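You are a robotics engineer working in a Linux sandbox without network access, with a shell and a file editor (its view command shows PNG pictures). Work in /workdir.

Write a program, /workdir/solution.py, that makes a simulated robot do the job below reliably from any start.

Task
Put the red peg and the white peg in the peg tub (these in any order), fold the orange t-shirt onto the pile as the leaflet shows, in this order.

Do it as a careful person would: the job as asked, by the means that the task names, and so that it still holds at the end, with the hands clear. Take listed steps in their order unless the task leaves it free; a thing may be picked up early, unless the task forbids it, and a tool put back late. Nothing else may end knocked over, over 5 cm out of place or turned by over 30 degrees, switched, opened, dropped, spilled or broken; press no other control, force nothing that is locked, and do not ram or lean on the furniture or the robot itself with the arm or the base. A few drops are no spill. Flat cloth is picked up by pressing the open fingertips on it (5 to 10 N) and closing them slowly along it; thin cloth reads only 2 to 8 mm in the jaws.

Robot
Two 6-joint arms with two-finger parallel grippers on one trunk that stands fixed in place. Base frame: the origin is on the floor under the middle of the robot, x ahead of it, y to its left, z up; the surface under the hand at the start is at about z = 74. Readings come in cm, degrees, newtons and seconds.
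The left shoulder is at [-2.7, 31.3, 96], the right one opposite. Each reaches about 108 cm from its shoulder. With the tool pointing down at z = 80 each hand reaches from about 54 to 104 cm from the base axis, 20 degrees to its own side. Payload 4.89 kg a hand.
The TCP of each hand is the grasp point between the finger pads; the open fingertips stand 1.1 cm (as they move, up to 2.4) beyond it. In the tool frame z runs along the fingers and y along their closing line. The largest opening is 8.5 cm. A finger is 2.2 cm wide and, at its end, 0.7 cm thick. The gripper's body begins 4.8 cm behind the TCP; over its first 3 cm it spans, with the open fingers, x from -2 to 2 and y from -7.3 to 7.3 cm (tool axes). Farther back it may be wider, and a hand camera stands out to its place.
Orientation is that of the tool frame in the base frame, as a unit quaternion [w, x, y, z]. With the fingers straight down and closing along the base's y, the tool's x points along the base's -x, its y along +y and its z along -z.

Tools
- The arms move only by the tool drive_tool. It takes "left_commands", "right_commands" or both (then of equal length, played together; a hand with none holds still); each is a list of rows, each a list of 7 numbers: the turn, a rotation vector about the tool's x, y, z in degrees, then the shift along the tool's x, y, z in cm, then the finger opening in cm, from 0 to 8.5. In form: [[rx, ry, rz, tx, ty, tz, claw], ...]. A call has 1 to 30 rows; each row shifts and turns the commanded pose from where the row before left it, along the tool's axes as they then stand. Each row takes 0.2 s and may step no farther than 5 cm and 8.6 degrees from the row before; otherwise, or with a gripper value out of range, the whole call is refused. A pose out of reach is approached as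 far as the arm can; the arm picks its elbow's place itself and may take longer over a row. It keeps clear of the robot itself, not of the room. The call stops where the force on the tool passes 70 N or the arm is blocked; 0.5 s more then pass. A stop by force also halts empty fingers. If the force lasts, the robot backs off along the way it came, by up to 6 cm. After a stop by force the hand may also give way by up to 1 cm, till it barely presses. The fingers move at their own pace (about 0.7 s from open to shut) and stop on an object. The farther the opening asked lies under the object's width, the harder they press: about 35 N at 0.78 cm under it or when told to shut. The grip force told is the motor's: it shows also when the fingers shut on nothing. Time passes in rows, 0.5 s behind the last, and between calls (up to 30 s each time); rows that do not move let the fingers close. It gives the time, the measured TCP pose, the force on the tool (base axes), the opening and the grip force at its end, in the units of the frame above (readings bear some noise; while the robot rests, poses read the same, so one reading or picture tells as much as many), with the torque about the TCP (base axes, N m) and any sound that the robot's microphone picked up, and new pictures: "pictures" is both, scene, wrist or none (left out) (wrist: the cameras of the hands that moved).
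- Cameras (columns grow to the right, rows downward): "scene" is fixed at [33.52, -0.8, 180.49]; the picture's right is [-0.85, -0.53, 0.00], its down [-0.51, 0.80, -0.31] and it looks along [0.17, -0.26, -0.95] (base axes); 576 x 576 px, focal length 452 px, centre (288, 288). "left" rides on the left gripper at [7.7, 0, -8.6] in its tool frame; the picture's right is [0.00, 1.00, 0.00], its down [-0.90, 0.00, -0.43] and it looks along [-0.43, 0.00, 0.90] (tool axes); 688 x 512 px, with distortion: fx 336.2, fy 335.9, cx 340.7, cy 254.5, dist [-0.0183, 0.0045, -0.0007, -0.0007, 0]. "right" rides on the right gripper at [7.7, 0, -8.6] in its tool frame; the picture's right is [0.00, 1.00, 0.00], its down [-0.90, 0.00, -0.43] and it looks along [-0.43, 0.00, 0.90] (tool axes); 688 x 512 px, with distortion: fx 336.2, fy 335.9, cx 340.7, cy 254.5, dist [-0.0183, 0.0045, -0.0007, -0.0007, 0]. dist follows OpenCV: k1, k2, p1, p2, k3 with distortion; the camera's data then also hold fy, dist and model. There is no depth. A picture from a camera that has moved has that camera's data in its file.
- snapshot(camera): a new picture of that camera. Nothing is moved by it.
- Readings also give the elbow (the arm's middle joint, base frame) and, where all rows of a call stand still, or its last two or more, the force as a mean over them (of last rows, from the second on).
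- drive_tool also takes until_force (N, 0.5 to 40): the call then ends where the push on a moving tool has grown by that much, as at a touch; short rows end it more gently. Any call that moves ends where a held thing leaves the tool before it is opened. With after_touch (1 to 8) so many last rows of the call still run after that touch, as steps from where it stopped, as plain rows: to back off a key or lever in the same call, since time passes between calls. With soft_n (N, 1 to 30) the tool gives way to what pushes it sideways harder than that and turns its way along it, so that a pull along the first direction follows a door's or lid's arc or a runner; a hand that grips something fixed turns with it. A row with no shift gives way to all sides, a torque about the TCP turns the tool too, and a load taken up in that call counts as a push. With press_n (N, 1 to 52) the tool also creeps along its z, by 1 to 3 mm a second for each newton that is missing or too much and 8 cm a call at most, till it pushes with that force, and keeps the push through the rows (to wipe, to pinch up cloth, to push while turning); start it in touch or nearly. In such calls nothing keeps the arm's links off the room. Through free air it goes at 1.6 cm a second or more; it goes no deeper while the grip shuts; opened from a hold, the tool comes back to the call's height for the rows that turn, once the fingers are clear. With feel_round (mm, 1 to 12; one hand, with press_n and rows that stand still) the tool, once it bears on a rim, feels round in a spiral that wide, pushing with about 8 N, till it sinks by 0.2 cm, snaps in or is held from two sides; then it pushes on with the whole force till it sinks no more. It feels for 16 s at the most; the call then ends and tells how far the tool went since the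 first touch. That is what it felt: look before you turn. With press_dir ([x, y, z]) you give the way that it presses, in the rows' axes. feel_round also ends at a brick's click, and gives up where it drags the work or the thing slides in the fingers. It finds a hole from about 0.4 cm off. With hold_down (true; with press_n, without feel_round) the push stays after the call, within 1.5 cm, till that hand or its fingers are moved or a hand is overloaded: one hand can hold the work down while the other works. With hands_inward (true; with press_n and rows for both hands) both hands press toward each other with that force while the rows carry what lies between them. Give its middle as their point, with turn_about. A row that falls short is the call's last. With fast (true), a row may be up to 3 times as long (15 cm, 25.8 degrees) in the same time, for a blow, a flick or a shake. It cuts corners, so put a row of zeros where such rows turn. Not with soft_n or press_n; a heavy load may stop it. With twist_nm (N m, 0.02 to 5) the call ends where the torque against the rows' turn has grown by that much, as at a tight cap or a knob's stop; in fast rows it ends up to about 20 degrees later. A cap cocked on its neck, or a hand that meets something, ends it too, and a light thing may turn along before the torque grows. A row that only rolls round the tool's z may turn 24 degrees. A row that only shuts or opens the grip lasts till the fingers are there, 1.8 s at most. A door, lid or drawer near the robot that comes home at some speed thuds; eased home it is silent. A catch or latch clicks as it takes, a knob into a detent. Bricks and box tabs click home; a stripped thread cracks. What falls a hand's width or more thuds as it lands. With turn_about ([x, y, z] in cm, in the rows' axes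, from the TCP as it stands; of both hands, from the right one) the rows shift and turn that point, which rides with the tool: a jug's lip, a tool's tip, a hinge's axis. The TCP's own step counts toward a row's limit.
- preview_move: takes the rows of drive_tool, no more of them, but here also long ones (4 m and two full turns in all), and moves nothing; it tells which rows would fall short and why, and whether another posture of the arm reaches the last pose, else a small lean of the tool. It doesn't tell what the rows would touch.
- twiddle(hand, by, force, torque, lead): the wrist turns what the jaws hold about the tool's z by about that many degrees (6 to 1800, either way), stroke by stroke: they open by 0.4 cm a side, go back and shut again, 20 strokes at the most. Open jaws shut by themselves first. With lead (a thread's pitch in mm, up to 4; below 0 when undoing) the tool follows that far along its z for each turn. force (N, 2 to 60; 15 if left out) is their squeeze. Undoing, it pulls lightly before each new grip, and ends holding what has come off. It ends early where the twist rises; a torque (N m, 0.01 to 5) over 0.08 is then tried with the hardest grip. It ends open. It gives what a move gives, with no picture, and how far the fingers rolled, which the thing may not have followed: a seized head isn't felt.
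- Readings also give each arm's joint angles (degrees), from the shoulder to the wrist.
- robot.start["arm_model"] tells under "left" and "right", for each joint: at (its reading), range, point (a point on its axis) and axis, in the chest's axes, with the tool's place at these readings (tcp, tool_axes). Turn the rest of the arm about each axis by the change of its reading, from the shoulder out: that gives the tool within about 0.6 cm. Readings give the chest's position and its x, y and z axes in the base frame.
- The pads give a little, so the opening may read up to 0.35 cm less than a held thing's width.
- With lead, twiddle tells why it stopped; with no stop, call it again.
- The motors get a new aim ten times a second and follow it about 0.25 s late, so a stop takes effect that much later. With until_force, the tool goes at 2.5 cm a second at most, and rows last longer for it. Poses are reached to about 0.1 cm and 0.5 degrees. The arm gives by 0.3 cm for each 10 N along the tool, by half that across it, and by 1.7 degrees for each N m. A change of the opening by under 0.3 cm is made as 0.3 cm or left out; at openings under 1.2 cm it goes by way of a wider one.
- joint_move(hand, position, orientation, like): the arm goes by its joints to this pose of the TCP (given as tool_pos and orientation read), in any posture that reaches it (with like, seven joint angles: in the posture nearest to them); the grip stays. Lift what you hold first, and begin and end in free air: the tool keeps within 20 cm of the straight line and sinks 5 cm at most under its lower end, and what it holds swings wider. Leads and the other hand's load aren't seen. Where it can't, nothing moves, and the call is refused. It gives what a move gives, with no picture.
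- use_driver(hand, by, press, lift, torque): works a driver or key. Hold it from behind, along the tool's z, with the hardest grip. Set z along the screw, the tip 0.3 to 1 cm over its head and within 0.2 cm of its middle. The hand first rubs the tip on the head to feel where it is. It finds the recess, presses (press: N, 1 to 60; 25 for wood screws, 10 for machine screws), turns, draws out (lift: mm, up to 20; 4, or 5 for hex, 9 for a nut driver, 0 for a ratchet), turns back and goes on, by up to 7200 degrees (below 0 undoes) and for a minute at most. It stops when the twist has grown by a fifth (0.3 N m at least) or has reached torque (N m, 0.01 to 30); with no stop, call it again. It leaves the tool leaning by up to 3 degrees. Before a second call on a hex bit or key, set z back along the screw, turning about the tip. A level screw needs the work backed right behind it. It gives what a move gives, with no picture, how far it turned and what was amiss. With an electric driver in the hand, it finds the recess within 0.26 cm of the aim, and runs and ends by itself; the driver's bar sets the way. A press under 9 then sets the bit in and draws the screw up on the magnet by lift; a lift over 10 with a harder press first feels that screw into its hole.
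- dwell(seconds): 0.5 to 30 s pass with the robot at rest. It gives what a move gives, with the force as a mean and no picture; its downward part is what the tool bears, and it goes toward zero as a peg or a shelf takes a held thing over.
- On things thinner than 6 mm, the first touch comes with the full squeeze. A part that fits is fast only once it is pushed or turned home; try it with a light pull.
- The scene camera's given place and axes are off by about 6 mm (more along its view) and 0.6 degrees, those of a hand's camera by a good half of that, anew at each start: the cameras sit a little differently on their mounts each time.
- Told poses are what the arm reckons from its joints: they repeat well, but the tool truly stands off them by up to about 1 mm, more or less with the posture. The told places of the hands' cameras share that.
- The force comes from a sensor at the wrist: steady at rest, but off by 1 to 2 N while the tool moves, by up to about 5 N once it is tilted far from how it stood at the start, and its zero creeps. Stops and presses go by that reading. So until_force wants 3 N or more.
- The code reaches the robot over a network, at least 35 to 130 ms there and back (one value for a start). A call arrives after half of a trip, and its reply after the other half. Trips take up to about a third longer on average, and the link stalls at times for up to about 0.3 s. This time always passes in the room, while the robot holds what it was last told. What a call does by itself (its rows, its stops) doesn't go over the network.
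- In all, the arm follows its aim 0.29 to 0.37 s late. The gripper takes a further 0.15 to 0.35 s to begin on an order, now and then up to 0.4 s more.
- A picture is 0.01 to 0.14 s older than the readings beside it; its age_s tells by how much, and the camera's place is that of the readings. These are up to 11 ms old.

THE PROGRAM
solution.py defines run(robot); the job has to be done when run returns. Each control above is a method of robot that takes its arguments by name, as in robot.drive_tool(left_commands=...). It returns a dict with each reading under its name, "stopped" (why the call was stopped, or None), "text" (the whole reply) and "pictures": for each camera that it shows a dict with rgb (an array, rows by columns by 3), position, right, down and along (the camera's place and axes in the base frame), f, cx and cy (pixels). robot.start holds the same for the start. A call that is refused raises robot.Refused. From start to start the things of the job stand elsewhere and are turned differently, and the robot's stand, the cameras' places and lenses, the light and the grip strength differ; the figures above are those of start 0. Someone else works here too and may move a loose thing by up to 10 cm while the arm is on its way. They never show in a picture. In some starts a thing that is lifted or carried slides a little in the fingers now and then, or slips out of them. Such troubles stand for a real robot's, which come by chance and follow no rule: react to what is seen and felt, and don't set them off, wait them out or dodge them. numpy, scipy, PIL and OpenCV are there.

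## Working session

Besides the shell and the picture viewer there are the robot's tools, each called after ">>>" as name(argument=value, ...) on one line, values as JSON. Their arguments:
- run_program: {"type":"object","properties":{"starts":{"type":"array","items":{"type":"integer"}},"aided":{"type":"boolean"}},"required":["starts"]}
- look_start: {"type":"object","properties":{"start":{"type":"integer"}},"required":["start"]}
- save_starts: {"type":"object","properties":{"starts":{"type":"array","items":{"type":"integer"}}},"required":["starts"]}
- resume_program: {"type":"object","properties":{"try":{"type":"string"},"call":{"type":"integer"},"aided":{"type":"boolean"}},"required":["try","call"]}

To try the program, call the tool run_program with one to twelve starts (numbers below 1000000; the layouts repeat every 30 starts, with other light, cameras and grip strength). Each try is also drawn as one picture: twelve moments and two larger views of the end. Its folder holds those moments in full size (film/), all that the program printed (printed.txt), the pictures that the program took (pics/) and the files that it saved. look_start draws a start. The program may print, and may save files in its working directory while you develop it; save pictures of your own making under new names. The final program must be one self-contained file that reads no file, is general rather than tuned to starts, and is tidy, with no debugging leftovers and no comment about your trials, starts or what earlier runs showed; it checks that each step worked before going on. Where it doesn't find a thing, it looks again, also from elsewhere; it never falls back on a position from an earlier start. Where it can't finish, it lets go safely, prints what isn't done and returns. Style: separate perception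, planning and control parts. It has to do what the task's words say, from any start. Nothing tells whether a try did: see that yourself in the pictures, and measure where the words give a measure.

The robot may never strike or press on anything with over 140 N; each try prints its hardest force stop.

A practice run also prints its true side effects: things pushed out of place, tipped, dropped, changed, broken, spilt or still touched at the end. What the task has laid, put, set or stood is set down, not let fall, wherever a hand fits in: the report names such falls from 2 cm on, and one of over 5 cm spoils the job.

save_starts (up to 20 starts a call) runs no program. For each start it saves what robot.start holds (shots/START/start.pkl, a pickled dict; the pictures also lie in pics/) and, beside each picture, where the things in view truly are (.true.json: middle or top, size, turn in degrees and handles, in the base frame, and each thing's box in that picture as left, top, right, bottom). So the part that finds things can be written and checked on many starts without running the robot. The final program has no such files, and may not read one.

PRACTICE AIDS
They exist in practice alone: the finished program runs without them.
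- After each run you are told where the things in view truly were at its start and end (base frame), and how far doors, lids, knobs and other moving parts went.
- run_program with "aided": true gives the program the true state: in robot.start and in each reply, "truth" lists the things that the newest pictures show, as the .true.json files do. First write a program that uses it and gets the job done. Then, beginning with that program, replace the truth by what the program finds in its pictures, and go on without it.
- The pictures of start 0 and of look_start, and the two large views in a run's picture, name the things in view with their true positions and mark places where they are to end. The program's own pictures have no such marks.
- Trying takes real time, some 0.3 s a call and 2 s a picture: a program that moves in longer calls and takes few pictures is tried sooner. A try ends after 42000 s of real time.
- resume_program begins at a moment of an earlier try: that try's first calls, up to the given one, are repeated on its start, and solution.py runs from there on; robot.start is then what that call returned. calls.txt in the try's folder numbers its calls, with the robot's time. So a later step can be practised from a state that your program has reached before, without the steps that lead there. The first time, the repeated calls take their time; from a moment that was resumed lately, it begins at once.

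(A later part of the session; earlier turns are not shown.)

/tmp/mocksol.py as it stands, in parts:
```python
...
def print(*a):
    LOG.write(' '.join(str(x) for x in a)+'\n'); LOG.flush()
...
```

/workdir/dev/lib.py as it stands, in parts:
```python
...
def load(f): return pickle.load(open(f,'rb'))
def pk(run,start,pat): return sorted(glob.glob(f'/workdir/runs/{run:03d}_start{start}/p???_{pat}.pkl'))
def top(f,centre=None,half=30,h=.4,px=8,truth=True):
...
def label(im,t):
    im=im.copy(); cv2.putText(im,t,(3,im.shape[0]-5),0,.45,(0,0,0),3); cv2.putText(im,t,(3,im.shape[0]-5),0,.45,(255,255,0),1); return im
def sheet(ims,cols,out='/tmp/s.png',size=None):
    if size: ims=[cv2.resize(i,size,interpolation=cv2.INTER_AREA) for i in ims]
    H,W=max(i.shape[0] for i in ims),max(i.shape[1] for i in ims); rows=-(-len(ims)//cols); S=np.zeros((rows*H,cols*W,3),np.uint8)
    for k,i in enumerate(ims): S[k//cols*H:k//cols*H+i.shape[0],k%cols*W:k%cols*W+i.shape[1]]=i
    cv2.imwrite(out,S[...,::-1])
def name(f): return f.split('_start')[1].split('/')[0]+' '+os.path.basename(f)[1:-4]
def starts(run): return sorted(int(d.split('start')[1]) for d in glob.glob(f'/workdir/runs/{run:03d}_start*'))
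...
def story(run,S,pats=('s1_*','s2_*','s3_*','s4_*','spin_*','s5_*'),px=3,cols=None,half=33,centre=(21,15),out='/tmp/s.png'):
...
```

```bash
cd /workdir; cat dev/instr.py; cat dev/var.py; cat dev/mk.sh; cat dev/mockall.sh; cat dev/mock2.py; cat dev/lib.py; cat dev/ed.py
```

```text
# ---- dev only
import time, pickle, traceback
LOG=open('log.txt','w'); T0=time.time()
def print(*a):
    LOG.write(' '.join(str(x) for x in a)+'\n'); LOG.flush()
def r1(x): return np.round(np.array(x,float),1).tolist()
_drive=Hands.drive
def drive(s,rows,**how):
    st=_drive(s,rows,**how); S=s.spots(rows)
    print(f"  t={s.reading['time']:.1f} real={time.time()-T0:.0f} n={len(next(iter(rows.values())))} {how or ''} {'STOP '+str(st) if st else ''}",*[f"{h[0]}:{r1(S[h])} w={s.width(h)} F={s.reading[h+'_wrist_force']}" for h in rows])
    if 'short' in s.reading.get('text',''): print('   TEXT',s.reading['text'][:400])
    return st
Hands.drive=drive
NPIC=[0]; TRUTH={}; TAG=['survey']; V={}
SHORT={'stowing the pegs':'peg','spreading the sleeves':'s1','laying the shirt flat':'s2','folding a side in':'s3','folding the hem up':'s4','turning the shirt over':'s5','tucking a side in':'s3t','squaring the shirt':'s6'}
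def picture(s,camera,name=''):
    r=s.robot.snapshot(camera=camera); p=dict(r['pictures'][camera])
    p.update({axis:s.frame.direction(p[axis]) for axis in ('right','down','along')},position=s.frame.place(p['position']),on_hand=camera in HANDS)
    tr={}
    for o in r.get('truth') or []:
        d={k:(s.frame.place(v) if k in('centre','neck','top') else [s.frame.place(c) for c in v] if k.endswith('corners') else v-s.frame.angle if k=='yaw' else v) for k,v in o.items()}
        n=o['name']
        if 'centre' not in o: n+=' top'
        elif n.startswith('folded'): n='pile' if o['centre'][2]>76 else 'pile0'
        tr[n]=d
    TRUTH.update(tr); NPIC[0]+=1; name=SHORT.get(TAG[0],TAG[0])+name; print('   picture',NPIC[0],name,camera)
    if 'orange t-shirt' in tr and name[0]=='s' and name!='survey': print('   truth',name,{k:(r1(v) if k!='lies_open' else v) for k,v in tr['orange t-shirt'].items() if k not in('name','box')})
    if not MOCK: pickle.dump(dict(p,truth=tr,frame=(s.frame.origin,s.frame.angle),time=r.get('time'),spots=s.spots()),open(f'p{NPIC[0]:03d}_{name}_{camera}.pkl','wb'))
    return p
Hands.picture=picture; MOCK=[]
def hook(cls,name):
    def deco(f):
        old=getattr(cls,name); setattr(cls,name,lambda s,*a,**k:f(old,s,*a,**k))
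    return deco
@hook(Hands,'can_follow')
def _(old,s,legs):
    pm=s.robot.preview_move; said=[]
    class R:
        Refused=s.robot.Refused
        def preview_move(_,**k):
            try: r=pm(**k)
            except R.Refused as e: print('   PREVIEW refused',e); raise
            if 'every row is in reach' not in r['text']: print('   PREVIEW',r['text'][:700])
            return r
    robot,s.robot=s.robot,R()
    try: return old(s,legs)
    finally: s.robot=robot
@hook(Router,'best_plan')
def _(old,s,start,moves):
    t=time.time(); p=old(s,start,moves)
    print('   plan',SHORT.get(TAG[0],TAG[0]),s.gap,*(('cost',round(p.cost,1),'pen',round(p.move.penalty,1),{h[0]:r1([*k.point,k.closing]) for h,k in p.move.holds.items()}) if p else ('NONE',)),f'{time.time()-t:.1f}s'); LAST[0]=p or LAST[0]; return p
LAST=[None]
@hook(Job,'approach')
def _(old,s,moves):
    p=old(s,moves); LAST[0]=p
    if MOCK: MOCK[0].planned(p,s)
    return p
@hook(Hands,'pinch')
def _(old,s,hands):
    if V.get('pics',1) and not MOCK:
        for h in hands: s.picture(h,'x0')
    ok=old(s,hands)
    if V.get('pics',1) and not MOCK:
        for h in hands: s.picture(h,'x1')
    return ok
@hook(Hands,'let_go')
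def _(old,s,hands,opening,rise):
    if V.get('pics',1) and not MOCK and TAG[0][:4]!='stow':
        for h in hands: s.picture(h,'x2')
    old(s,hands,opening,rise)
    if MOCK: MOCK[0].done(LAST[0],s)
@hook(Hands,'follow')
def _(old,s,tracks,*a,**k):
    if not MOCK and LAST[0] and TAG[0][:4] in ('turn','fold') and tracks is LAST[0].legs.get('lay') and (TAG[0][:4]=='turn' and V.get('film',1) or TAG[0]=='folding the hem up' and V.get('film4',1)):
        n=len(next(iter(tracks.values()))); cuts=[0,*([n-7,n-4,n-1] if TAG[0][:4]=='turn' else [n-4]),n]
        for i,j in zip(cuts,cuts[1:]):
            if j>i: r=old(s,{h:t[i:j] for h,t in tracks.items()},*a,**k)
            if j<n:
                for c in ('scene',*list(tracks)[:1]): s.picture(c,'hang')
        return r
    r=old(s,tracks,*a,**k)
    if not MOCK and LAST[0] and tracks is LAST[0].legs.get('swing'): s.picture('scene','swing'); s.picture('left','swing')
    return r
@hook(Job,'measure')
def _(old,s,*a,**k):
    o=old(s,*a,**k); r,l=extents(o.points,0,np.arange(2,o.length-1,4.))
    print('MEAS',SHORT.get(TAG[0],TAG[0]),r1(o.frame.origin),round(o.frame.angle,1),'len',r1(o.length),'\n     left',r1(l),'\n     right',r1(r)); return o
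@hook(Job,'see_packet')
def _(old,s):
    o,up=old(s); P=s.boxes['pile']; st=np.arange(2,o.length-1,4.)
    print('MEAS',SHORT.get(TAG[0],TAG[0]),'up',up,'off',r1(P.frame.local(o.middle.origin)),round(o.frame.angle-P.frame.angle,1),'len',r1(o.length),'misfit',r1(misfit(o,P)),faults(o,P) if up else '','\n     left',r1(o.edge(1,st)),'\n     right',r1(-o.edge(-1,st))); return o,up
@hook(Job,'see_pile')
def _(old,s):
    p=old(s); print('PILE',r1(p.frame.origin),r1(p.frame.angle),r1(2*p.half),'true',*([r1(TRUTH['pile']['centre']),r1(wrap(TRUTH['pile']['yaw']+90,180))] if 'pile' in TRUTH else [])); return p
@hook(Job,'see_peg')
def _(old,s,c):
    p,f=old(s,c); T=TRUTH.get(c+' peg'); print('PEG',c,r1(p.origin),r1(p.angle),f,'true',*([r1(T['centre']),r1(T['yaw'])] if T else [])); return p,f
@hook(Job,'survey')
def _(old,s):
    old(s); k=min(LAY,key=lambda k:np.linalg.norm(s.hands.frame.outer(s.place.frame.origin)-LAY[k][3])+np.linalg.norm(s.hands.frame.outer(s.pile_place)-LAY[k][4]))
    V.update(VAR.get(k,{})); print('LAYOUT',k,V,'frame',r1(s.hands.frame.angle),'arms',[r1(a.base[:2]) for a in s.arms.values()])
_run=run
def run(robot):
    try: _run(robot)
    except Exception: print(traceback.format_exc())
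    print('END')
@hook(Router,'plan')
def _(old,s,start,move):
    p=old(s,start,move)
    if V.get('verbose'): print('      try',SHORT.get(TAG[0],TAG[0]),round(move.penalty,1),{h[0]:r1([*k.point,k.closing]) for h,k in move.holds.items()},p and round(p.cost,1))
    return p
@hook(Router,'plan')
def _(old,s,start,move):
    p=old(s,start,move)
    if V.get('why')==SHORT.get(TAG[0]) and p is None:
        legs=s.refined(move)
        for hand,hold in move.holds.items():
            keys=[hold.key(hold.hover,.5),hold.key(0,30)]+[k for l in legs.values() for k in l[hand]]
            for q in (90,-90):
                b=s.arms[hand].bearing(hold.point); y=b+wrap(hold.closing+q-b)
                print('        why',round(move.penalty,1),hand,round(y),[len(s.options(hand,k,y+k.turn).spots) for k in keys])
    return p
LW=dict(side=-1,gap=5,pre=-1.3)
VAR={2:dict(LW),
     18:dict(LW,first='hem',over=(2.5,1.0)),
     25:dict(LW,places=[6,10,0,3],upscoop=0),
     9:dict(LW,tilt=8),
     1:dict(),
     29:dict(),
     7:dict(upscoop=0),
     20:dict(),
     0:dict(),
     17:dict(),
     13:dict(misfit=0.5,shifts=1),
     14:dict(misfit=0.5,shifts=1,beyond=-1.5)}
cd /workdir
python3 -c "
import pickle
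L=pickle.load(open('dev/layouts.pkl','rb'))
print('LAY=',{k:(float(v['th']),round(float(v['a0']),1),round(float(v['b0']),1),v['T']['orange t-shirt']['centre'][:2],v['T']['pile']['centre'][:2],v['T']['pile']['yaw']) for k,v in L.items()})" > /tmp/lay.py
cat src/[1-5]*.py dev/instr.py /tmp/lay.py dev/var.py "$@" > ${OUT:-solution.py}
cd /workdir; OUT=/tmp/mocksol.py bash dev/mk.sh
printf '%s\n' "$@" | OMP_NUM_THREADS=1 xargs -P2 -n1 python3 -W ignore dev/mock2.py 2>&1 | cut -c1-260
"kinematic mock with drawn pictures"
import sys,pickle,json,numpy as np,os,cv2,time
sys.path.insert(0,'/workdir/dev')
from scipy.spatial.transform import Rotation as Rot
from ortho import project
import arm
LL=pickle.load(open('/workdir/dev/layouts.pkl','rb'))
HALF=[(0,15.75),(24.7,15.75),(24.3,19.7),(32.3,23.3),(38.2,13),(42,4.3),(40.7,0)]
STRIP=[(0,9.4),(39.5,9.4),(42,4.3),(40.7,0)]
def sym(h,g=None): return np.array(h+[(a,-b) for a,b in (g or h)[::-1]],float)
class Mock:
    class Refused(Exception): pass
    def __init__(s,i,M):
        s.start=pickle.load(open(f'/workdir/shots/{i}/start.pkl','rb')); s.l=l=LL[i%30]; T=l['T']; s.M=M; s.i=i; s.st=dict(s.start); Frame=M['Frame']
        s.F=Frame(l['u']*l['a0']+l['v']*l['b0'],l['th']); fr=lambda o,d=0:Frame(np.array(o['centre'][:2]),o['yaw']+d)
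        s.pile=fr(T['pile'],90); s.tub=fr(T['peg tub']) if 'peg tub' in T else Frame(s.F.outer([42,-4]),l['th']-95)
        s.pegs={c:[fr(T[c+' peg']) if c+' peg' in T else Frame(s.pile.outer([d,0]),s.pile.angle+80),5.5] for c,d in (('red',-3),('white',4))}
        A,B=[np.array(c[:2]) for c in T['orange t-shirt']['own_corners'][2:]]; d=(A-B)/20.5; n=np.array([-d[1],d[0]])
        s.shirt=np.array([A+2*d+n,A+2*d-n,(A+B)/2-9*n,B-2*d-n,B-2*d+n,(A+B)/2+9*n]); s.z=.8; s.sides=[HALF,HALF]
    def preview_move(s,**k): return dict(text='every row is in reach')
    def planned(s,p,job): s.job=job
    def done(s,p,H):
        M=s.M; tag=M['SHORT'].get(M['TAG'][0],M['TAG'][0]); R=p.move.result.frame; R=M['Frame'](R.outer([-{'s1':10*('spread' in p.legs),'s2':20,'s3':21,'s3t':21,'s4':11.2,'s5':11.2,'s6':11.2}.get(tag,0),0]),R.angle); out=lambda q:H.frame.outer(R.outer(q)); s.z=.5
        if tag=='peg':
            h,=p.move.holds; c=min(s.pegs,key=lambda c:np.linalg.norm(s.pegs[c][0].origin-H.frame.outer(p.move.holds[h].point)))
            s.pegs[c]=[M['Frame'](out([0,0]),s.tub.angle),1.7]; s.z=.8
        elif tag=='s1':
            if 'spread' in p.legs: s.shirt=out(sym([(1.5,15.5),(0,14.5),(1,0)][::-1]+[(11,16),(16,22),(18,20),(17,0)]))
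            else: s.shirt=s.shirt-s.shirt.mean(0)+out([0,0])
        elif tag=='s2': s.shirt=out(sym(HALF))
        elif tag=='s3':
            P=[R.local(k.point) for k in p.move.holds.values()]; side=int(s.sides[1] is not HALF and not getattr(s,'part',0)==-1)
            k=0 if side else 1
            if len(P)==1 and not getattr(s,'part',0):
                s.sides[k]=[(0,9.4),(10,9.4),(22,15),(24.3,17.7),(32.3,21.3),(38.2,13),(42,4.3),(40.7,0)] if P[0][0]<8 else [(0,5),(1.5,15.2),(6,15),(24,9.6),(39.5,9.4),(42,4.3),(40.7,0)]; s.part=-1 if k else 1
            else: s.sides[k]=STRIP if len(P)==2 else [(0,9.4),(16,11.4),(30,9.4),(39.5,9.4),(42,4.3),(40.7,0)]; s.part=0
            s.shirt=out(sym(*s.sides))
        elif tag=='s3t': s.sides=[x if x is HALF else STRIP for x in s.sides]; s.shirt=out(sym(*s.sides))
        elif tag=='s4': s.shirt=out(sym([(0,9.6),(20,9.6),(22.5,4.3),(21.2,0)])); s.z=1.3
        elif tag in('s5','s6'):
            d=np.array(eval(os.environ.get('OFF','0,0')))*(tag=='s5'); s.shirt=out(d+sym([(0,9.6),(20,9.6),(22.5,4.3),(21.2,0)])); s.z=5.5; s.cat=out(d+sym([(0,3),(9,4)]))
    def drive_tool(s,**k):
        s.st=dict(s.st); n=0; M=s.M; tr={}
        for h in ('left','right'):
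            q=s.st[h+'_orientation']; p=np.array(s.st[h+'_tool_pos']);R=Rot.from_quat([*q[1:],q[0]]).as_matrix(); m=3 if k.get('fast') else 1
            rows=k.get(h+'_commands') or [[0]*6+[s.st[h+'_width']]]*len(k.get('left_commands') or k['right_commands']); n=len(rows); assert 1<=n<=30; tr[h]=[]
            for r in rows:
                assert np.linalg.norm(r[:3])<=8.6*m and np.linalg.norm(r[3:6])<=5*m and 0<=r[6]<=8.5,r
                p=p+R@r[3:6];R=R@Rot.from_rotvec(r[:3],degrees=True).as_matrix(); tr[h].append((p,R))
            q=Rot.from_matrix(R).as_quat(); s.st[h+'_tool_pos']=p.round(2).tolist(); s.st[h+'_orientation']=[q[3],*q[:3]]; s.st[h+'_width']=1.8 if r[6]==.8 else max(.4,r[6])
        for a,b in zip(tr['left'],tr['right']):
            A,B=arm.chain('left',*a),arm.chain('right',*b); g=arm.gap(A,B) if np.linalg.norm(a[0]-b[0])<45 else (99,)
            if g[0]<.8 or max(A['D'],B['D'])>81.2 or min(A['D'],B['D'])<19 or max(abs(A['roll']),abs(B['roll']))>172: print('  layout',s.i,M['TAG'][0],'t',round(s.st['time'],1),'gap',np.round(g,1),[(round(c['D'],1),round(c['roll'])) for c in (A,B)]); break
        s.st['time']+=n*.2+.6; s.st['stopped']=None; s.st['text']=''
        return s.st
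    def snapshot(s,camera):
        p=dict(s.start['pictures'][camera]); M=s.M
        if camera!='scene':
            q=s.st[camera+'_orientation']; R=Rot.from_quat([*q[1:],q[0]]).as_matrix()
            p.update(position=np.array(s.st[camera+'_tool_pos'])+R@[7.7,0,-8.6],right=R[:,1],down=R@[-.9026,0,-.4306],along=R@[-.4306,0,.9026])
        im=np.full_like(p['rgb'],(170,170,170)); q={k:v for k,v in p.items() if k!='dist'}
        def draw(poly,z,col):
            P=np.column_stack([poly,[74+z]*len(poly)]); P=np.concatenate([np.linspace(a,b,30) for a,b in zip(P,np.roll(P,-1,0))])
            P=P[(P-p['position'])@np.array(p['along'])>3]
            if len(P): cv2.fillPoly(im,[np.int32(project(q,P)*8)],col,cv2.LINE_AA,3)
        box=lambda a,b:np.array([[a,b],[a,-b],[-a,-b],[-a,b]])
        draw(s.F.outer(box(42,65)+[42,20]),0,(160,190,160)); draw(s.pile.outer(box(10.65,8.9)),4.2,(50,90,170)); draw(s.tub.outer(box(7,5.5)),5,(220,190,40))
        draw(s.shirt,s.z,(220,120,50))
        if hasattr(s,'cat'): draw(s.cat,s.z,(230,225,220))
        for c,(f,z) in s.pegs.items(): draw(f.outer(M['PEG_OUTLINE']),z,(200,40,40) if c=='red' else (240,240,235))
        p['rgb']=im
        if os.environ.get('PICS'): cv2.imwrite(f"m{M['NPIC'][0]+1:03d}.png",im[...,::-1])
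        return dict(s.st,pictures={camera:p})
for i in sys.argv[1:]:
    os.makedirs(f'/tmp/mock/{i}',exist_ok=True); os.chdir(f'/tmp/mock/{i}'); t=time.time()
    M={'__name__':'__main__'}; exec(compile(open('/tmp/mocksol.py').read(),'/tmp/mocksol.py','exec'),M); M['V'].update(eval(os.environ.get('V','{}')))
    m=Mock(int(i),M); M['MOCK'].append(m); M['run'](m); log=open('log.txt').read().splitlines()
    plans=' '.join(w[1]+':'+(w[4]+('/'+w[6] if float(w[6]) else '') if w[3]=='cost' else 'NONE')+(f'({w[-1]})' if float(w[-1][:-1])>8 else '') for w in (l.split() for l in log if l.startswith('   plan')))
    print(i,'t',round(m.st['time']),'cpu',round(time.time()-t),plans,*['\n     '+l for l in log if not l.startswith((' ','MEAS','PILE','PEG','LAYOUT','END'))],*(['\n'+l for l in log[-8:]] if any('Traceback' in l for l in log) else []),flush=True)
import sys,pickle,glob,os,numpy as np,cv2
sys.path.insert(0,'/workdir/dev')
src=''.join(open(f).read() for f in sorted(glob.glob('/workdir/src/[1-3]*.py')))
exec(compile(src,'src','exec'))
def load(f): return pickle.load(open(f,'rb'))
def pk(run,start,pat): return sorted(glob.glob(f'/workdir/runs/{run:03d}_start{start}/p???_{pat}.pkl'))
def top(f,centre=None,half=30,h=.4,px=8,truth=True):
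    "ortho picture, a up, b left"
    p=load(f); T=p.get('truth',{}).get('orange t-shirt')
    if centre is None: centre=(23,25)
    global PIXEL; old=PIXEL; PIXEL=1/px
    v=TopView(dict(p,on_hand=False),centre,half,h); PIXEL=old
    im=np.uint8(np.clip(v.rgb*v.seen[...,None],0,1)*255).copy()
    P=lambda q:(int((centre[1]+half-q[1])*px),int((centre[0]+half-q[0])*px))
    for k in range(-100,150,10):
        x,y=P((k,k)); cv2.line(im,(x,0),(x,5),(255,255,255)); cv2.line(im,(0,y),(5,y),(255,255,255))
        cv2.putText(im,str(k),(6,y+4),0,.3,(255,255,255)); cv2.putText(im,str(k),(x-6,14),0,.3,(255,255,255))
    if T and truth:
        for c,col in zip(T['own_corners']+[T['neck']],[(255,0,255),(0,0,255),(0,160,0),(0,255,255),(255,255,255)]): cv2.circle(im,P(c),2,col,-1)
    return im
def label(im,t):
    im=im.copy(); cv2.putText(im,t,(3,im.shape[0]-5),0,.45,(0,0,0),3); cv2.putText(im,t,(3,im.shape[0]-5),0,.45,(255,255,0),1); return im
def sheet(ims,cols,out='/tmp/s.png',size=None):
    if size: ims=[cv2.resize(i,size,interpolation=cv2.INTER_AREA) for i in ims]
    H,W=max(i.shape[0] for i in ims),max(i.shape[1] for i in ims); rows=-(-len(ims)//cols); S=np.zeros((rows*H,cols*W,3),np.uint8)
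    for k,i in enumerate(ims): S[k//cols*H:k//cols*H+i.shape[0],k%cols*W:k%cols*W+i.shape[1]]=i
    cv2.imwrite(out,S[...,::-1])
def name(f): return f.split('_start')[1].split('/')[0]+' '+os.path.basename(f)[1:-4]
def starts(run): return sorted(int(d.split('start')[1]) for d in glob.glob(f'/workdir/runs/{run:03d}_start*'))
def stage(run,pat,cols=4,S=None,**k): sheet([label(top(f,**k),name(f)) for s in S or starts(run) for f in pk(run,s,pat)],cols)
def raw(files,cols=4,size=(430,320),crop=None):
    ims=[]
    for f in files:
        im=load(f)['rgb']
        if crop: im=im[crop[1]:crop[3],crop[0]:crop[2]]
        ims.append(label(cv2.resize(im,size,interpolation=cv2.INTER_AREA),name(f)))
    sheet(ims,cols)
def story(run,S,pats=('s1_*','s2_*','s3_*','s4_*','spin_*','s5_*'),px=3,cols=None,half=33,centre=(21,15),out='/tmp/s.png'):
    "one row per start: every overview picture in which the shirt has changed"
    rows=[]
    for s in S:
        fs=sorted(f for p in pats for f in pk(run,s,p)); row=[]; last=None
        for f in fs:
            p=load(f); T=p['truth'].get('orange t-shirt')
            if T is None: continue
            key=np.round(np.array(T['own_corners']),0)
            if last is not None and np.abs(key-last).max()<1.5: row.pop()
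            last=key; row.append(label(top(f,centre=centre,half=half,px=px,h=.5 if T['centre'][2]<3 else 5),name(f).replace('_left','').replace('_right','')))
        rows.append(row)
    n=cols or max(map(len,rows)); ims=[]
    for r in rows: ims+=r+[np.zeros_like(rows[0][0])]*(-len(r)%n)
    sheet(ims,n,out)
def sub(f,a,b,n=1):
    s=open(f).read(); assert s.count(a)>=1,(f,a); open(f,'w').write(s.replace(a,b) if n==0 else s.replace(a,b,n))
def between(f,a,b,new):
    s=open(f).read(); i=s.index(a); j=s.index(b,i) if b else len(s); open(f,'w').write(s[:i]+new+s[j:])
G,P,R,M,C,J=['/workdir/src/'+x for x in ('10_geometry.py','20_perception.py','30_routes.py','35_moves.py','40_control.py','50_job.py')]
I='/workdir/dev/instr.py'
```

```bash
cd /workdir; ls runs; ls start0/pics
```

```text
003_start4
004_start22
004_start28
004_start4
004_start6
005_start0
005_start14
005_start16
005_start17
005_start19
005_start20
005_start22
005_start24
005_start28
005_start4
005_start6
005_start8
006_start10
006_start15
006_start5
007_start10
007_start15
007_start5
008_start0
008_start12
008_start14
008_start16
008_start17
008_start19
008_start22
008_start24
008_start28
008_start4
008_start6
008_start8
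009_start0
009_start12
009_start14
009_start16
009_start17
009_start19
009_start22
009_start24
009_start28
009_start4
009_start6
009_start8
010_start0
010_start1
010_start10
010_start12
010_start13
010_start17
010_start2
010_start20
010_start25
010_start29
010_start4
010_start6
012_start120
012_start121
012_start122
012_start124
012_start126
012_start130
012_start132
012_start134
012_start137
012_start140
012_start145
012_start149
013_start150
013_start151
013_start152
013_start157
013_start159
013_start163
013_start164
013_start167
013_start168
013_start170
013_start175
013_start179
000_left.json
000_left.png
000_right.json
000_right.png
000_scene.json
000_scene.png
```

View /workdir/start0/pics/000_scene.png

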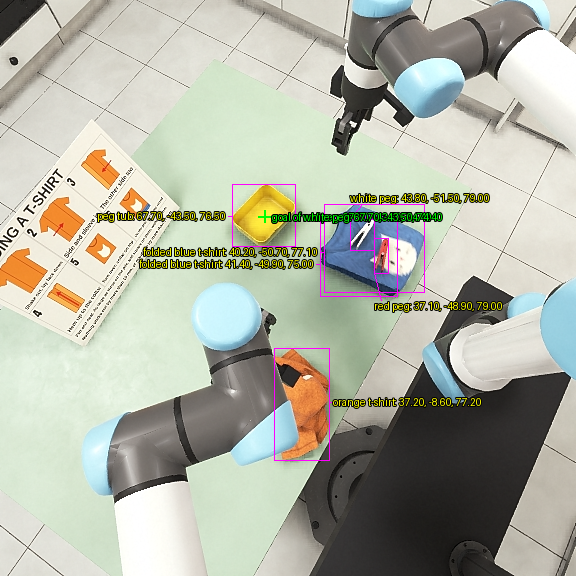

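```bash
cd /workdir; cat dev/py; cat > /tmp/a.py <<'E'
from lib import *
story(13,[150,151,163,164,170,179],pats=('s2_*','s3_*','s3t_*','s4_*','s5_*'),px=4,half=30,centre=(22,15))
E
dev/py /tmp/a.py; ls runs/013_start163
```

```text
#!/bin/sh
PYTHONPATH=/workdir/dev:$PYTHONPATH OMP_NUM_THREADS=1 exec python3 -W ignore "$@"
calls.txt
film
film.png
log.txt
p001_survey_scene.pkl
p002_survey_right.pkl
p003_survey_right.pkl
p004_peg_right.pkl
p005_peg_right.pkl
p006_peg_right.pkl
p007_peg_right.pkl
p008_peg_right.pkl
p009_peg_right.pkl
p010_peg_right.pkl
p011_peg_right.pkl
p012_peg_right.pkl
p013_peg_right.pkl
p014_peg_right.pkl
p015_s1_left.pkl
p016_s1_right.pkl
p017_s1x0_left.pkl
p018_s1x0_right.pkl
p019_s1x1_left.pkl
p020_s1x1_right.pkl
p021_s1x2_left.pkl
p022_s1x2_right.pkl
p023_s1_right.pkl
p024_s2_right.pkl
p025_s2x0_left.pkl
p026_s2x0_right.pkl
p027_s2x1_left.pkl
p028_s2x1_right.pkl
p029_s2swing_scene.pkl
p030_s2swing_left.pkl
p031_s2x2_left.pkl
p032_s2x2_right.pkl
p033_s2_right.pkl
p034_s3_right.pkl
p035_s3x0_right.pkl
p036_s3x0_left.pkl
p037_s3x1_right.pkl
p038_s3x1_left.pkl
p039_s3x2_right.pkl
p040_s3x2_left.pkl
p041_s3_right.pkl
p042_s3t_right.pkl
p043_s3_right.pkl
p044_s3x0_left.pkl
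p045_s3x0_right.pkl
p046_s3x1_left.pkl
p047_s3x1_right.pkl
p048_s3x2_left.pkl
p049_s3x2_right.pkl
p050_s3_right.pkl
p051_s3t_right.pkl
p052_s4_right.pkl
p053_s4x0_left.pkl
p054_s4x0_right.pkl
p055_s4x1_left.pkl
p056_s4x1_right.pkl
p057_s4hang_scene.pkl
p058_s4hang_left.pkl
p059_s4x2_left.pkl
p060_s4x2_right.pkl
p061_s4_right.pkl
p062_s4_right.pkl
p063_s5_right.pkl
p064_s5x0_left.pkl
p065_s5x0_right.pkl
p066_s5x1_left.pkl
p067_s5x1_right.pkl
p068_s5hang_scene.pkl
p069_s5hang_left.pkl
p070_s5hang_scene.pkl
p071_s5hang_left.pkl
p072_s5hang_scene.pkl
p073_s5hang_left.pkl
p074_s5x2_left.pkl
p075_s5x2_right.pkl
p076_s5_right.pkl
p077_s6_right.pkl
p078_s6x0_right.pkl
p079_s6x1_right.pkl
p080_s6x2_right.pkl
p081_s6_right.pkl
pics
printed.txt
solution.py
```

View /tmp/s.png

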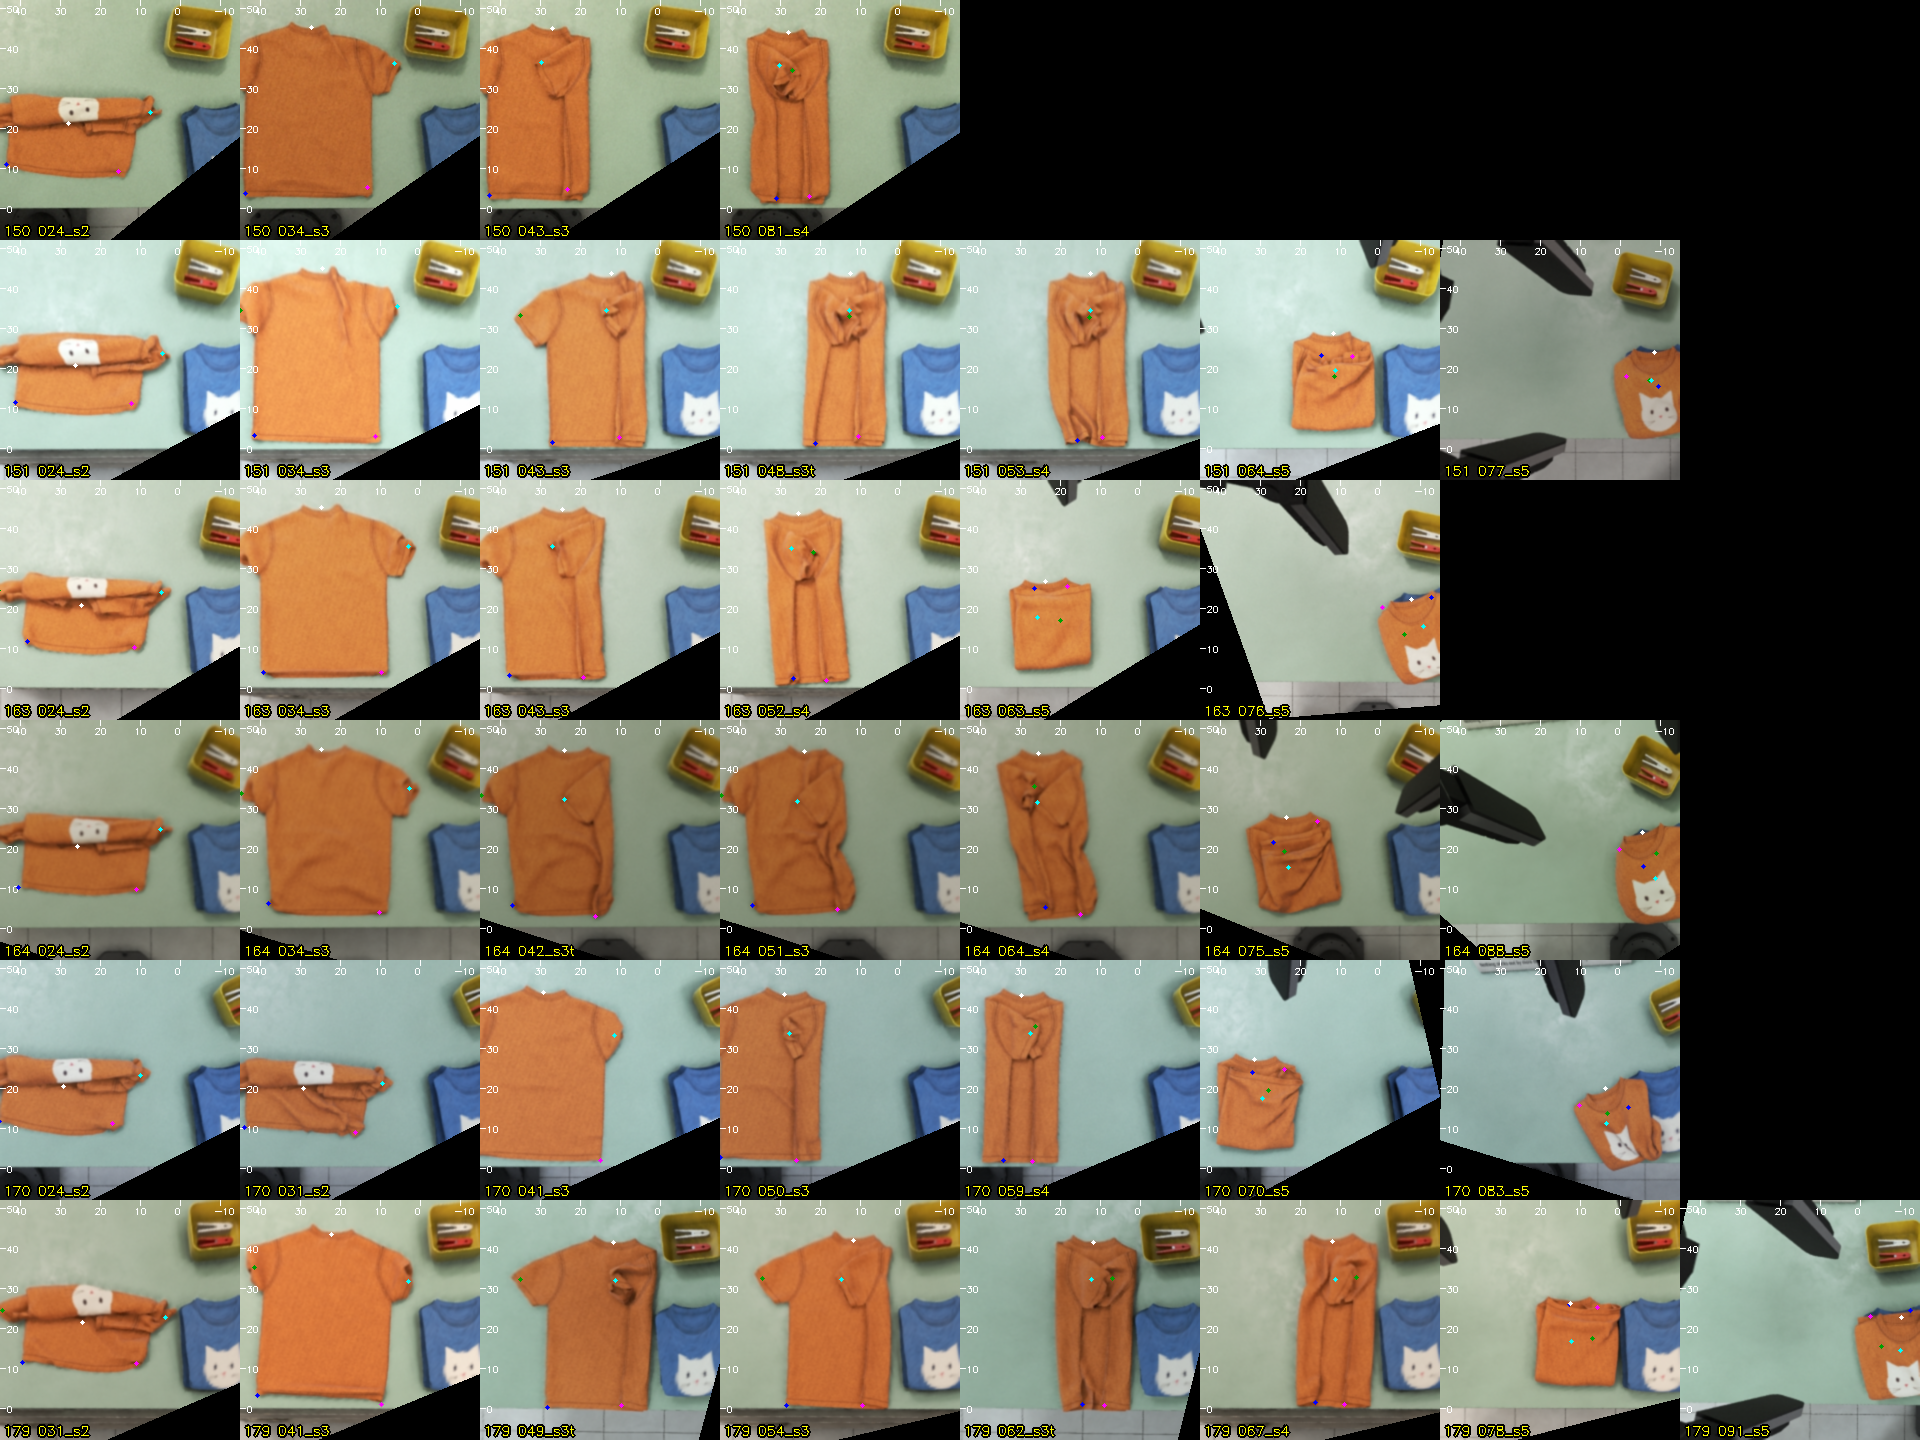

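```bash
cd /workdir; cat > /tmp/a.py <<'E'
from lib import *
fs=[f for s in starts(13) for f in pk(13,s,'s4hang_[lr]*')]
ims=[]
for f in fs[:10]:
    p=load(f); T=p['truth'].get('orange t-shirt'); c=(28,np.mean([s[1] for s in p['spots'].values()]))
    ims+= [label(cv2.resize(p['rgb'],(344,256),interpolation=cv2.INTER_AREA),name(f)),top(f,centre=c,half=21,px=6,h=.5)]
    print(name(f),{h:np.round(s,0).tolist() for h,s in p['spots'].items()})
sheet(ims,4)
E
dev/py /tmp/a.py; grep -h -A1 -E "press_n" runs/013_start1{51,63,64,79}/log.txt | grep press_n | cut -c1-230
```

```text
151 059_s4hang_left {'left': [4.0, 17.0, 16.0, -88.0, 0.0, -0.0], 'right': [5.0, 5.0, 16.0, 92.0, -10.0, 6.0]}
152 067_s4hang_left {'left': [4.0, 23.0, 16.0, -88.0, 9.0, 6.0], 'right': [5.0, 10.0, 16.0, 92.0, 1.0, 22.0]}
163 058_s4hang_left {'left': [3.0, 29.0, 17.0, -86.0, -0.0, 0.0], 'right': [4.0, 14.0, 17.0, 94.0, -0.0, -0.0]}
164 070_s4hang_left {'left': [4.0, 26.0, 17.0, -81.0, -0.0, -0.0], 'right': [6.0, 12.0, 17.0, 99.0, -0.0, 0.0]}
167 066_s4hang_left {'left': [0.0, 17.0, 11.0, -71.0, -9.0, 7.0], 'right': [1.0, 3.0, 11.0, 109.0, -7.0, 9.0]}
168 077_s4hang_left {'left': [-4.0, 18.0, 18.0, -79.0, -0.0, -0.0], 'right': [-3.0, 5.0, 18.0, 101.0, -0.0, 11.0]}
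170 065_s4hang_left {'left': [4.0, 37.0, 17.0, -92.0, -6.0, -9.0], 'right': [4.0, 22.0, 17.0, 88.0, -10.0, -5.0]}
175 067_s4hang_left {'left': [-2.0, 17.0, 18.0, -91.0, 9.0, -6.0], 'right': [-5.0, 5.0, 18.0, 89.0, 0.0, 11.0]}
179 073_s4hang_left {'left': [4.0, 18.0, 16.0, -94.0, -0.0, -0.0], 'right': [3.0, 4.0, 16.0, 86.0, -9.0, 5.0]}
  t=99.2 real=677 n=9 {'press_n': 7}  l:[10.2, 38.2, 0.2, -52.7, -0.2, 0.2] w=0.52 F=[-1.1, -0.6, 6.4] r:[22.7, 24.3, 0.2, 97.4, -3.8, 28.1] w=0.4 F=[-0.1, -2.2, 7.0]
  t=143.5 real=2066 n=9 {'press_n': 7}  l:[11.5, 39.3, 0.2, 88.7, 0.5, 0.3] w=0.29 F=[-0.3, -2.5, 6.7] r:[10.8, 13.0, 0.3, 88.4, 0.5, 7.9] w=0.2 F=[-0.2, -1.7, 6.6]
  t=193.8 real=3042 n=9 {'press_n': 7}  r:[34.5, 6.7, 0.4, -0.8, 4.1, 4.9] w=0.85 F=[0.5, 0.8, 8.6] l:[4.1, 11.4, 0.2, -0.8, 0.3, 5.2] w=0.33 F=[0.6, -0.2, 7.2]
  t=247.3 real=3612 n=9 {'press_n': 7}  l:[33.0, 35.4, 0.1, 2.1, 36.2, -4.0] w=0.16 F=[-1.7, 0.6, 8.1]
  t=275.5 real=4153 n=9 {'press_n': 7}  l:[4.8, 22.3, 0.3, 1.7, -0.1, 0.3] w=0.56 F=[-0.5, 1.0, 7.5]
  t=300.7 real=4691 n=9 {'press_n': 7}  l:[3.8, 17.3, 0.1, -88.3, 5.4, -7.6] w=0.29 F=[-2.3, 1.2, 6.6] r:[3.2, 5.5, 0.3, 92.1, 4.9, 8.3] w=0.36 F=[-0.9, 0.5, 7.0]
  t=347.4 real=6110 n=9 {'press_n': 7}  l:[7.8, 20.8, 0.6, -0.3, 4.1, -14.3] w=0.6 F=[-1.0, -3.1, 9.5] r:[23.9, 21.2, 0.4, -55.4, -22.6, 23.4] w=0.6 F=[-2.6, 0.0, 12.1]
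  t=397.8 real=7318 n=9 {'press_n': 7}  l:[22.3, -1.6, 4.2, -89.1, -13.5, 8.0] w=0.12 F=[1.8, -0.3, 9.2] r:[24.0, -13.5, 4.2, 100.6, -17.8, 16.9] w=0.12 F=[0.7, -0.9, 3.1]
  t=437.0 real=7633 n=9 {'press_n': 7}  l:[22.2, -1.8, 4.2, -90.4, -13.6, 8.4] w=0.4 F=[2.3, -0.6, 6.5] r:[24.1, -13.7, 4.3, 99.3, -17.0, 17.2] w=0.08 F=[0.9, -2.0, 2.1]
  t=91.4 real=599 n=9 {'press_n': 7}  l:[10.6, 34.9, 0.2, -66.5, -0.4, -0.3] w=0.53 F=[-2.3, -0.2, 7.6] r:[19.4, 17.9, 0.4, 113.6, 0.4, 0.2] w=0.64 F=[1.2, 0.1, 6.9]
  t=133.0 real=2000 n=9 {'press_n': 7}  l:[12.0, 36.9, 0.3, -93.1, -0.1, -0.1] w=0.16 F=[0.0, 0.1, 6.2] r:[10.9, 11.8, 0.3, 87.2, 0.5, 0.2] w=0.55 F=[0.4, -0.3, 6.4]
  t=174.3 real=2883 n=9 {'press_n': 7}  r:[34.9, 2.4, 0.0, 0.1, 8.1, 5.6] w=0.71 F=[-0.5, 0.7, 7.1] l:[6.0, 9.1, 0.2, 0.0, 0.3, 4.9] w=0.32 F=[0.5, 0.5, 7.3]
  t=210.3 real=3477 n=9 {'press_n': 7}  l:[32.5, 45.8, 0.2, 3.0, 8.6, -4.6] w=0.37 F=[0.5, -0.3, 6.5] r:[5.5, 37.7, 0.1, 2.9, 0.4, -5.0] w=0.81 F=[-0.6, -0.8, 7.1]
  t=240.7 real=3951 n=9 {'press_n': 7}  l:[3.4, 29.5, 0.4, -85.9, 5.2, 0.3] w=0.37 F=[-1.4, -0.6, 5.9] r:[4.4, 15.0, 0.3, 94.2, 5.2, 0.5] w=0.32 F=[-1.9, 0.0, 5.3]
  t=287.2 real=4871 n=9 {'press_n': 7}  l:[8.2, 30.2, 0.5, 8.9, 30.0, -9.9] w=0.32 F=[0.0, -1.3, 8.3] r:[20.8, 31.3, 0.5, 2.1, 0.7, -14.2] w=0.48 F=[-0.8, -0.3, 6.9]
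  t=323.6 real=6532 n=9 {'press_n': 7}  r:[21.9, -8.5, 4.2, -74.7, -13.7, -3.7] w=0.16 F=[-0.3, 0.7, 8.1]
  t=108.8 real=1250 n=9 {'press_n': 7}  l:[14.7, 29.5, 0.2, -80.9, 0.5, 0.2] w=0.67 F=[0.6, -0.2, 7.4] r:[18.6, 11.0, 0.5, 99.3, 0.6, 0.1] w=0.4 F=[1.0, -0.6, 6.4]
  t=145.2 real=2377 n=9 {'press_n': 7}  l:[11.3, 37.6, 0.3, -91.3, 0.6, 0.1] w=0.21 F=[0.1, -1.0, 7.3] r:[10.6, 11.3, 0.3, 88.4, 0.2, 0.4] w=0.44 F=[0.6, -1.2, 6.8]
  t=181.7 real=3144 n=9 {'press_n': 7}  l:[34.9, 1.3, 0.3, 3.4, -0.2, 5.2] w=0.17 F=[0.9, 0.9, 7.4] r:[6.5, 9.0, 0.2, 4.1, -0.2, 5.4] w=0.23 F=[-0.5, 1.5, 8.6]
  t=213.2 real=3742 n=9 {'press_n': 7}  l:[39.1, 14.6, 0.4, 6.0, 0.3, 0.1] w=0.63 F=[0.5, -0.4, 6.8]
  t=238.5 real=4314 n=9 {'press_n': 7}  l:[20.1, 13.2, 0.4, 6.3, 0.2, 0.5] w=0.48 F=[1.7, -0.6, 7.2]
  t=264.0 real=4932 n=9 {'press_n': 7}  l:[32.6, 43.6, 0.3, 9.9, 1.0, -5.2] w=0.27 F=[1.1, -0.6, 6.0] r:[6.3, 36.3, 0.1, 9.9, 4.8, -4.4] w=0.4 F=[0.5, -1.3, 8.5]
  t=294.1 real=6176 n=9 {'press_n': 7}  l:[10.2, 29.1, 0.4, 10.6, 0.3, 0.0] w=0.67 F=[0.8, -0.2, 7.0]
  t=318.1 real=6809 n=9 {'press_n': 7}  l:[4.6, 27.0, 0.4, -81.4, 5.1, 0.7] w=0.21 F=[-1.2, -0.6, 5.9] r:[6.2, 12.8, 0.3, 98.4, 5.1, 0.7] w=0.27 F=[-1.9, -0.1, 5.5]
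  t=373.5 real=7536 n=9 {'press_n': 7}  r:[6.6, 29.3, 0.4, 9.8, 14.7, -12.1] w=0.61 F=[0.4, -1.7, 10.0] l:[21.3, 31.9, 0.2, 9.4, -5.1, -15.4] w=0.53 F=[-0.2, -1.1, 8.6]
  t=416.8 real=8110 n=9 {'press_n': 7}  l:[6.2, -20.0, 4.3, 6.4, 10.8, 15.2] w=0.36 F=[-0.5, 1.0, 8.4] r:[20.8, -17.9, 4.3, 5.8, -9.0, 13.2] w=0.4 F=[-1.2, -0.8, 8.9]
  t=93.1 real=583 n=9 {'press_n': 7}  l:[12.3, 44.0, 0.3, 106.8, 1.1, -3.5] w=0.4 F=[-0.3, 0.3, 7.9] r:[18.9, 26.1, 0.2, 107.1, -4.4, 15.6] w=0.48 F=[0.5, -0.6, 7.2]
  t=134.8 real=1937 n=9 {'press_n': 7}  l:[12.7, 37.5, 0.3, 87.3, 0.0, 0.4] w=0.0 F=[0.8, -0.6, 7.4] r:[11.6, 12.0, 0.4, 87.3, 0.4, -0.0] w=0.4 F=[0.5, -0.8, 7.5]
  t=168.4 real=2636 n=9 {'press_n': 7}  l:[12.8, 37.4, 0.3, 87.6, 0.3, 0.0] w=0.2 F=[0.3, 0.2, 7.0] r:[11.7, 11.9, 0.4, 87.2, 0.4, 0.1] w=0.48 F=[1.1, -0.4, 7.4]
  t=210.5 real=3333 n=9 {'press_n': 7}  r:[31.2, 2.8, 0.3, -4.8, 0.3, 5.1] w=0.35 F=[-0.1, 0.0, 7.5] l:[4.3, 9.9, 0.2, -4.7, 0.7, 4.9] w=0.24 F=[0.6, -0.3, 6.5]
  t=242.0 real=3964 n=9 {'press_n': 7}  l:[33.3, 3.1, 0.4, -1.7, 12.3, -0.2] w=0.55 F=[0.4, 0.0, 6.0]
  t=303.7 real=5040 n=9 {'press_n': 7}  l:[34.1, 35.3, 0.2, -2.3, 32.3, -6.1] w=0.2 F=[-2.0, -0.9, 6.9] r:[2.5, 28.0, 0.1, 148.4, -43.2, 22.1] w=0.2 F=[2.2, -1.4, 9.0]
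  t=336.2 real=6117 n=9 {'press_n': 7}  l:[32.8, 19.2, 0.4, -2.4, 12.3, -0.4] w=0.35 F=[-1.8, -1.2, 6.8]
  t=361.2 real=6753 n=9 {'press_n': 7}  l:[3.2, 19.0, 0.4, -93.9, 5.4, -0.3] w=0.68 F=[-1.4, 0.6, 9.3] r:[2.7, 4.6, 0.3, 86.4, 5.3, 7.8] w=0.55 F=[-1.2, 0.4, 5.8]
  t=431.4 real=7641 n=9 {'press_n': 7}  l:[9.3, 19.9, 0.6, -2.4, 7.6, -14.6] w=0.53 F=[-1.5, -2.7, 10.9] r:[22.2, 20.0, 0.5, 145.7, -25.2, 6.3] w=0.44 F=[-2.6, 0.2, 9.3]
  t=477.8 real=8287 n=9 {'press_n': 7}  l:[21.9, -2.5, 4.5, -92.8, -13.3, 16.8] w=0.48 F=[-2.5, -0.9, 8.6] r:[23.5, -14.6, 4.8, 96.9, -17.6, 30.0] w=0.35 F=[-1.0, -1.9, 5.7]
  t=519.1 real=8674 n=9 {'press_n': 7}  l:[22.5, -2.6, 4.6, -94.0, -12.8, 17.1] w=0.35 F=[-3.8, 2.3, 10.1] r:[23.4, -14.6, 4.7, 96.1, -17.7, 30.3] w=0.35 F=[-2.4, -1.6, 8.2]
```

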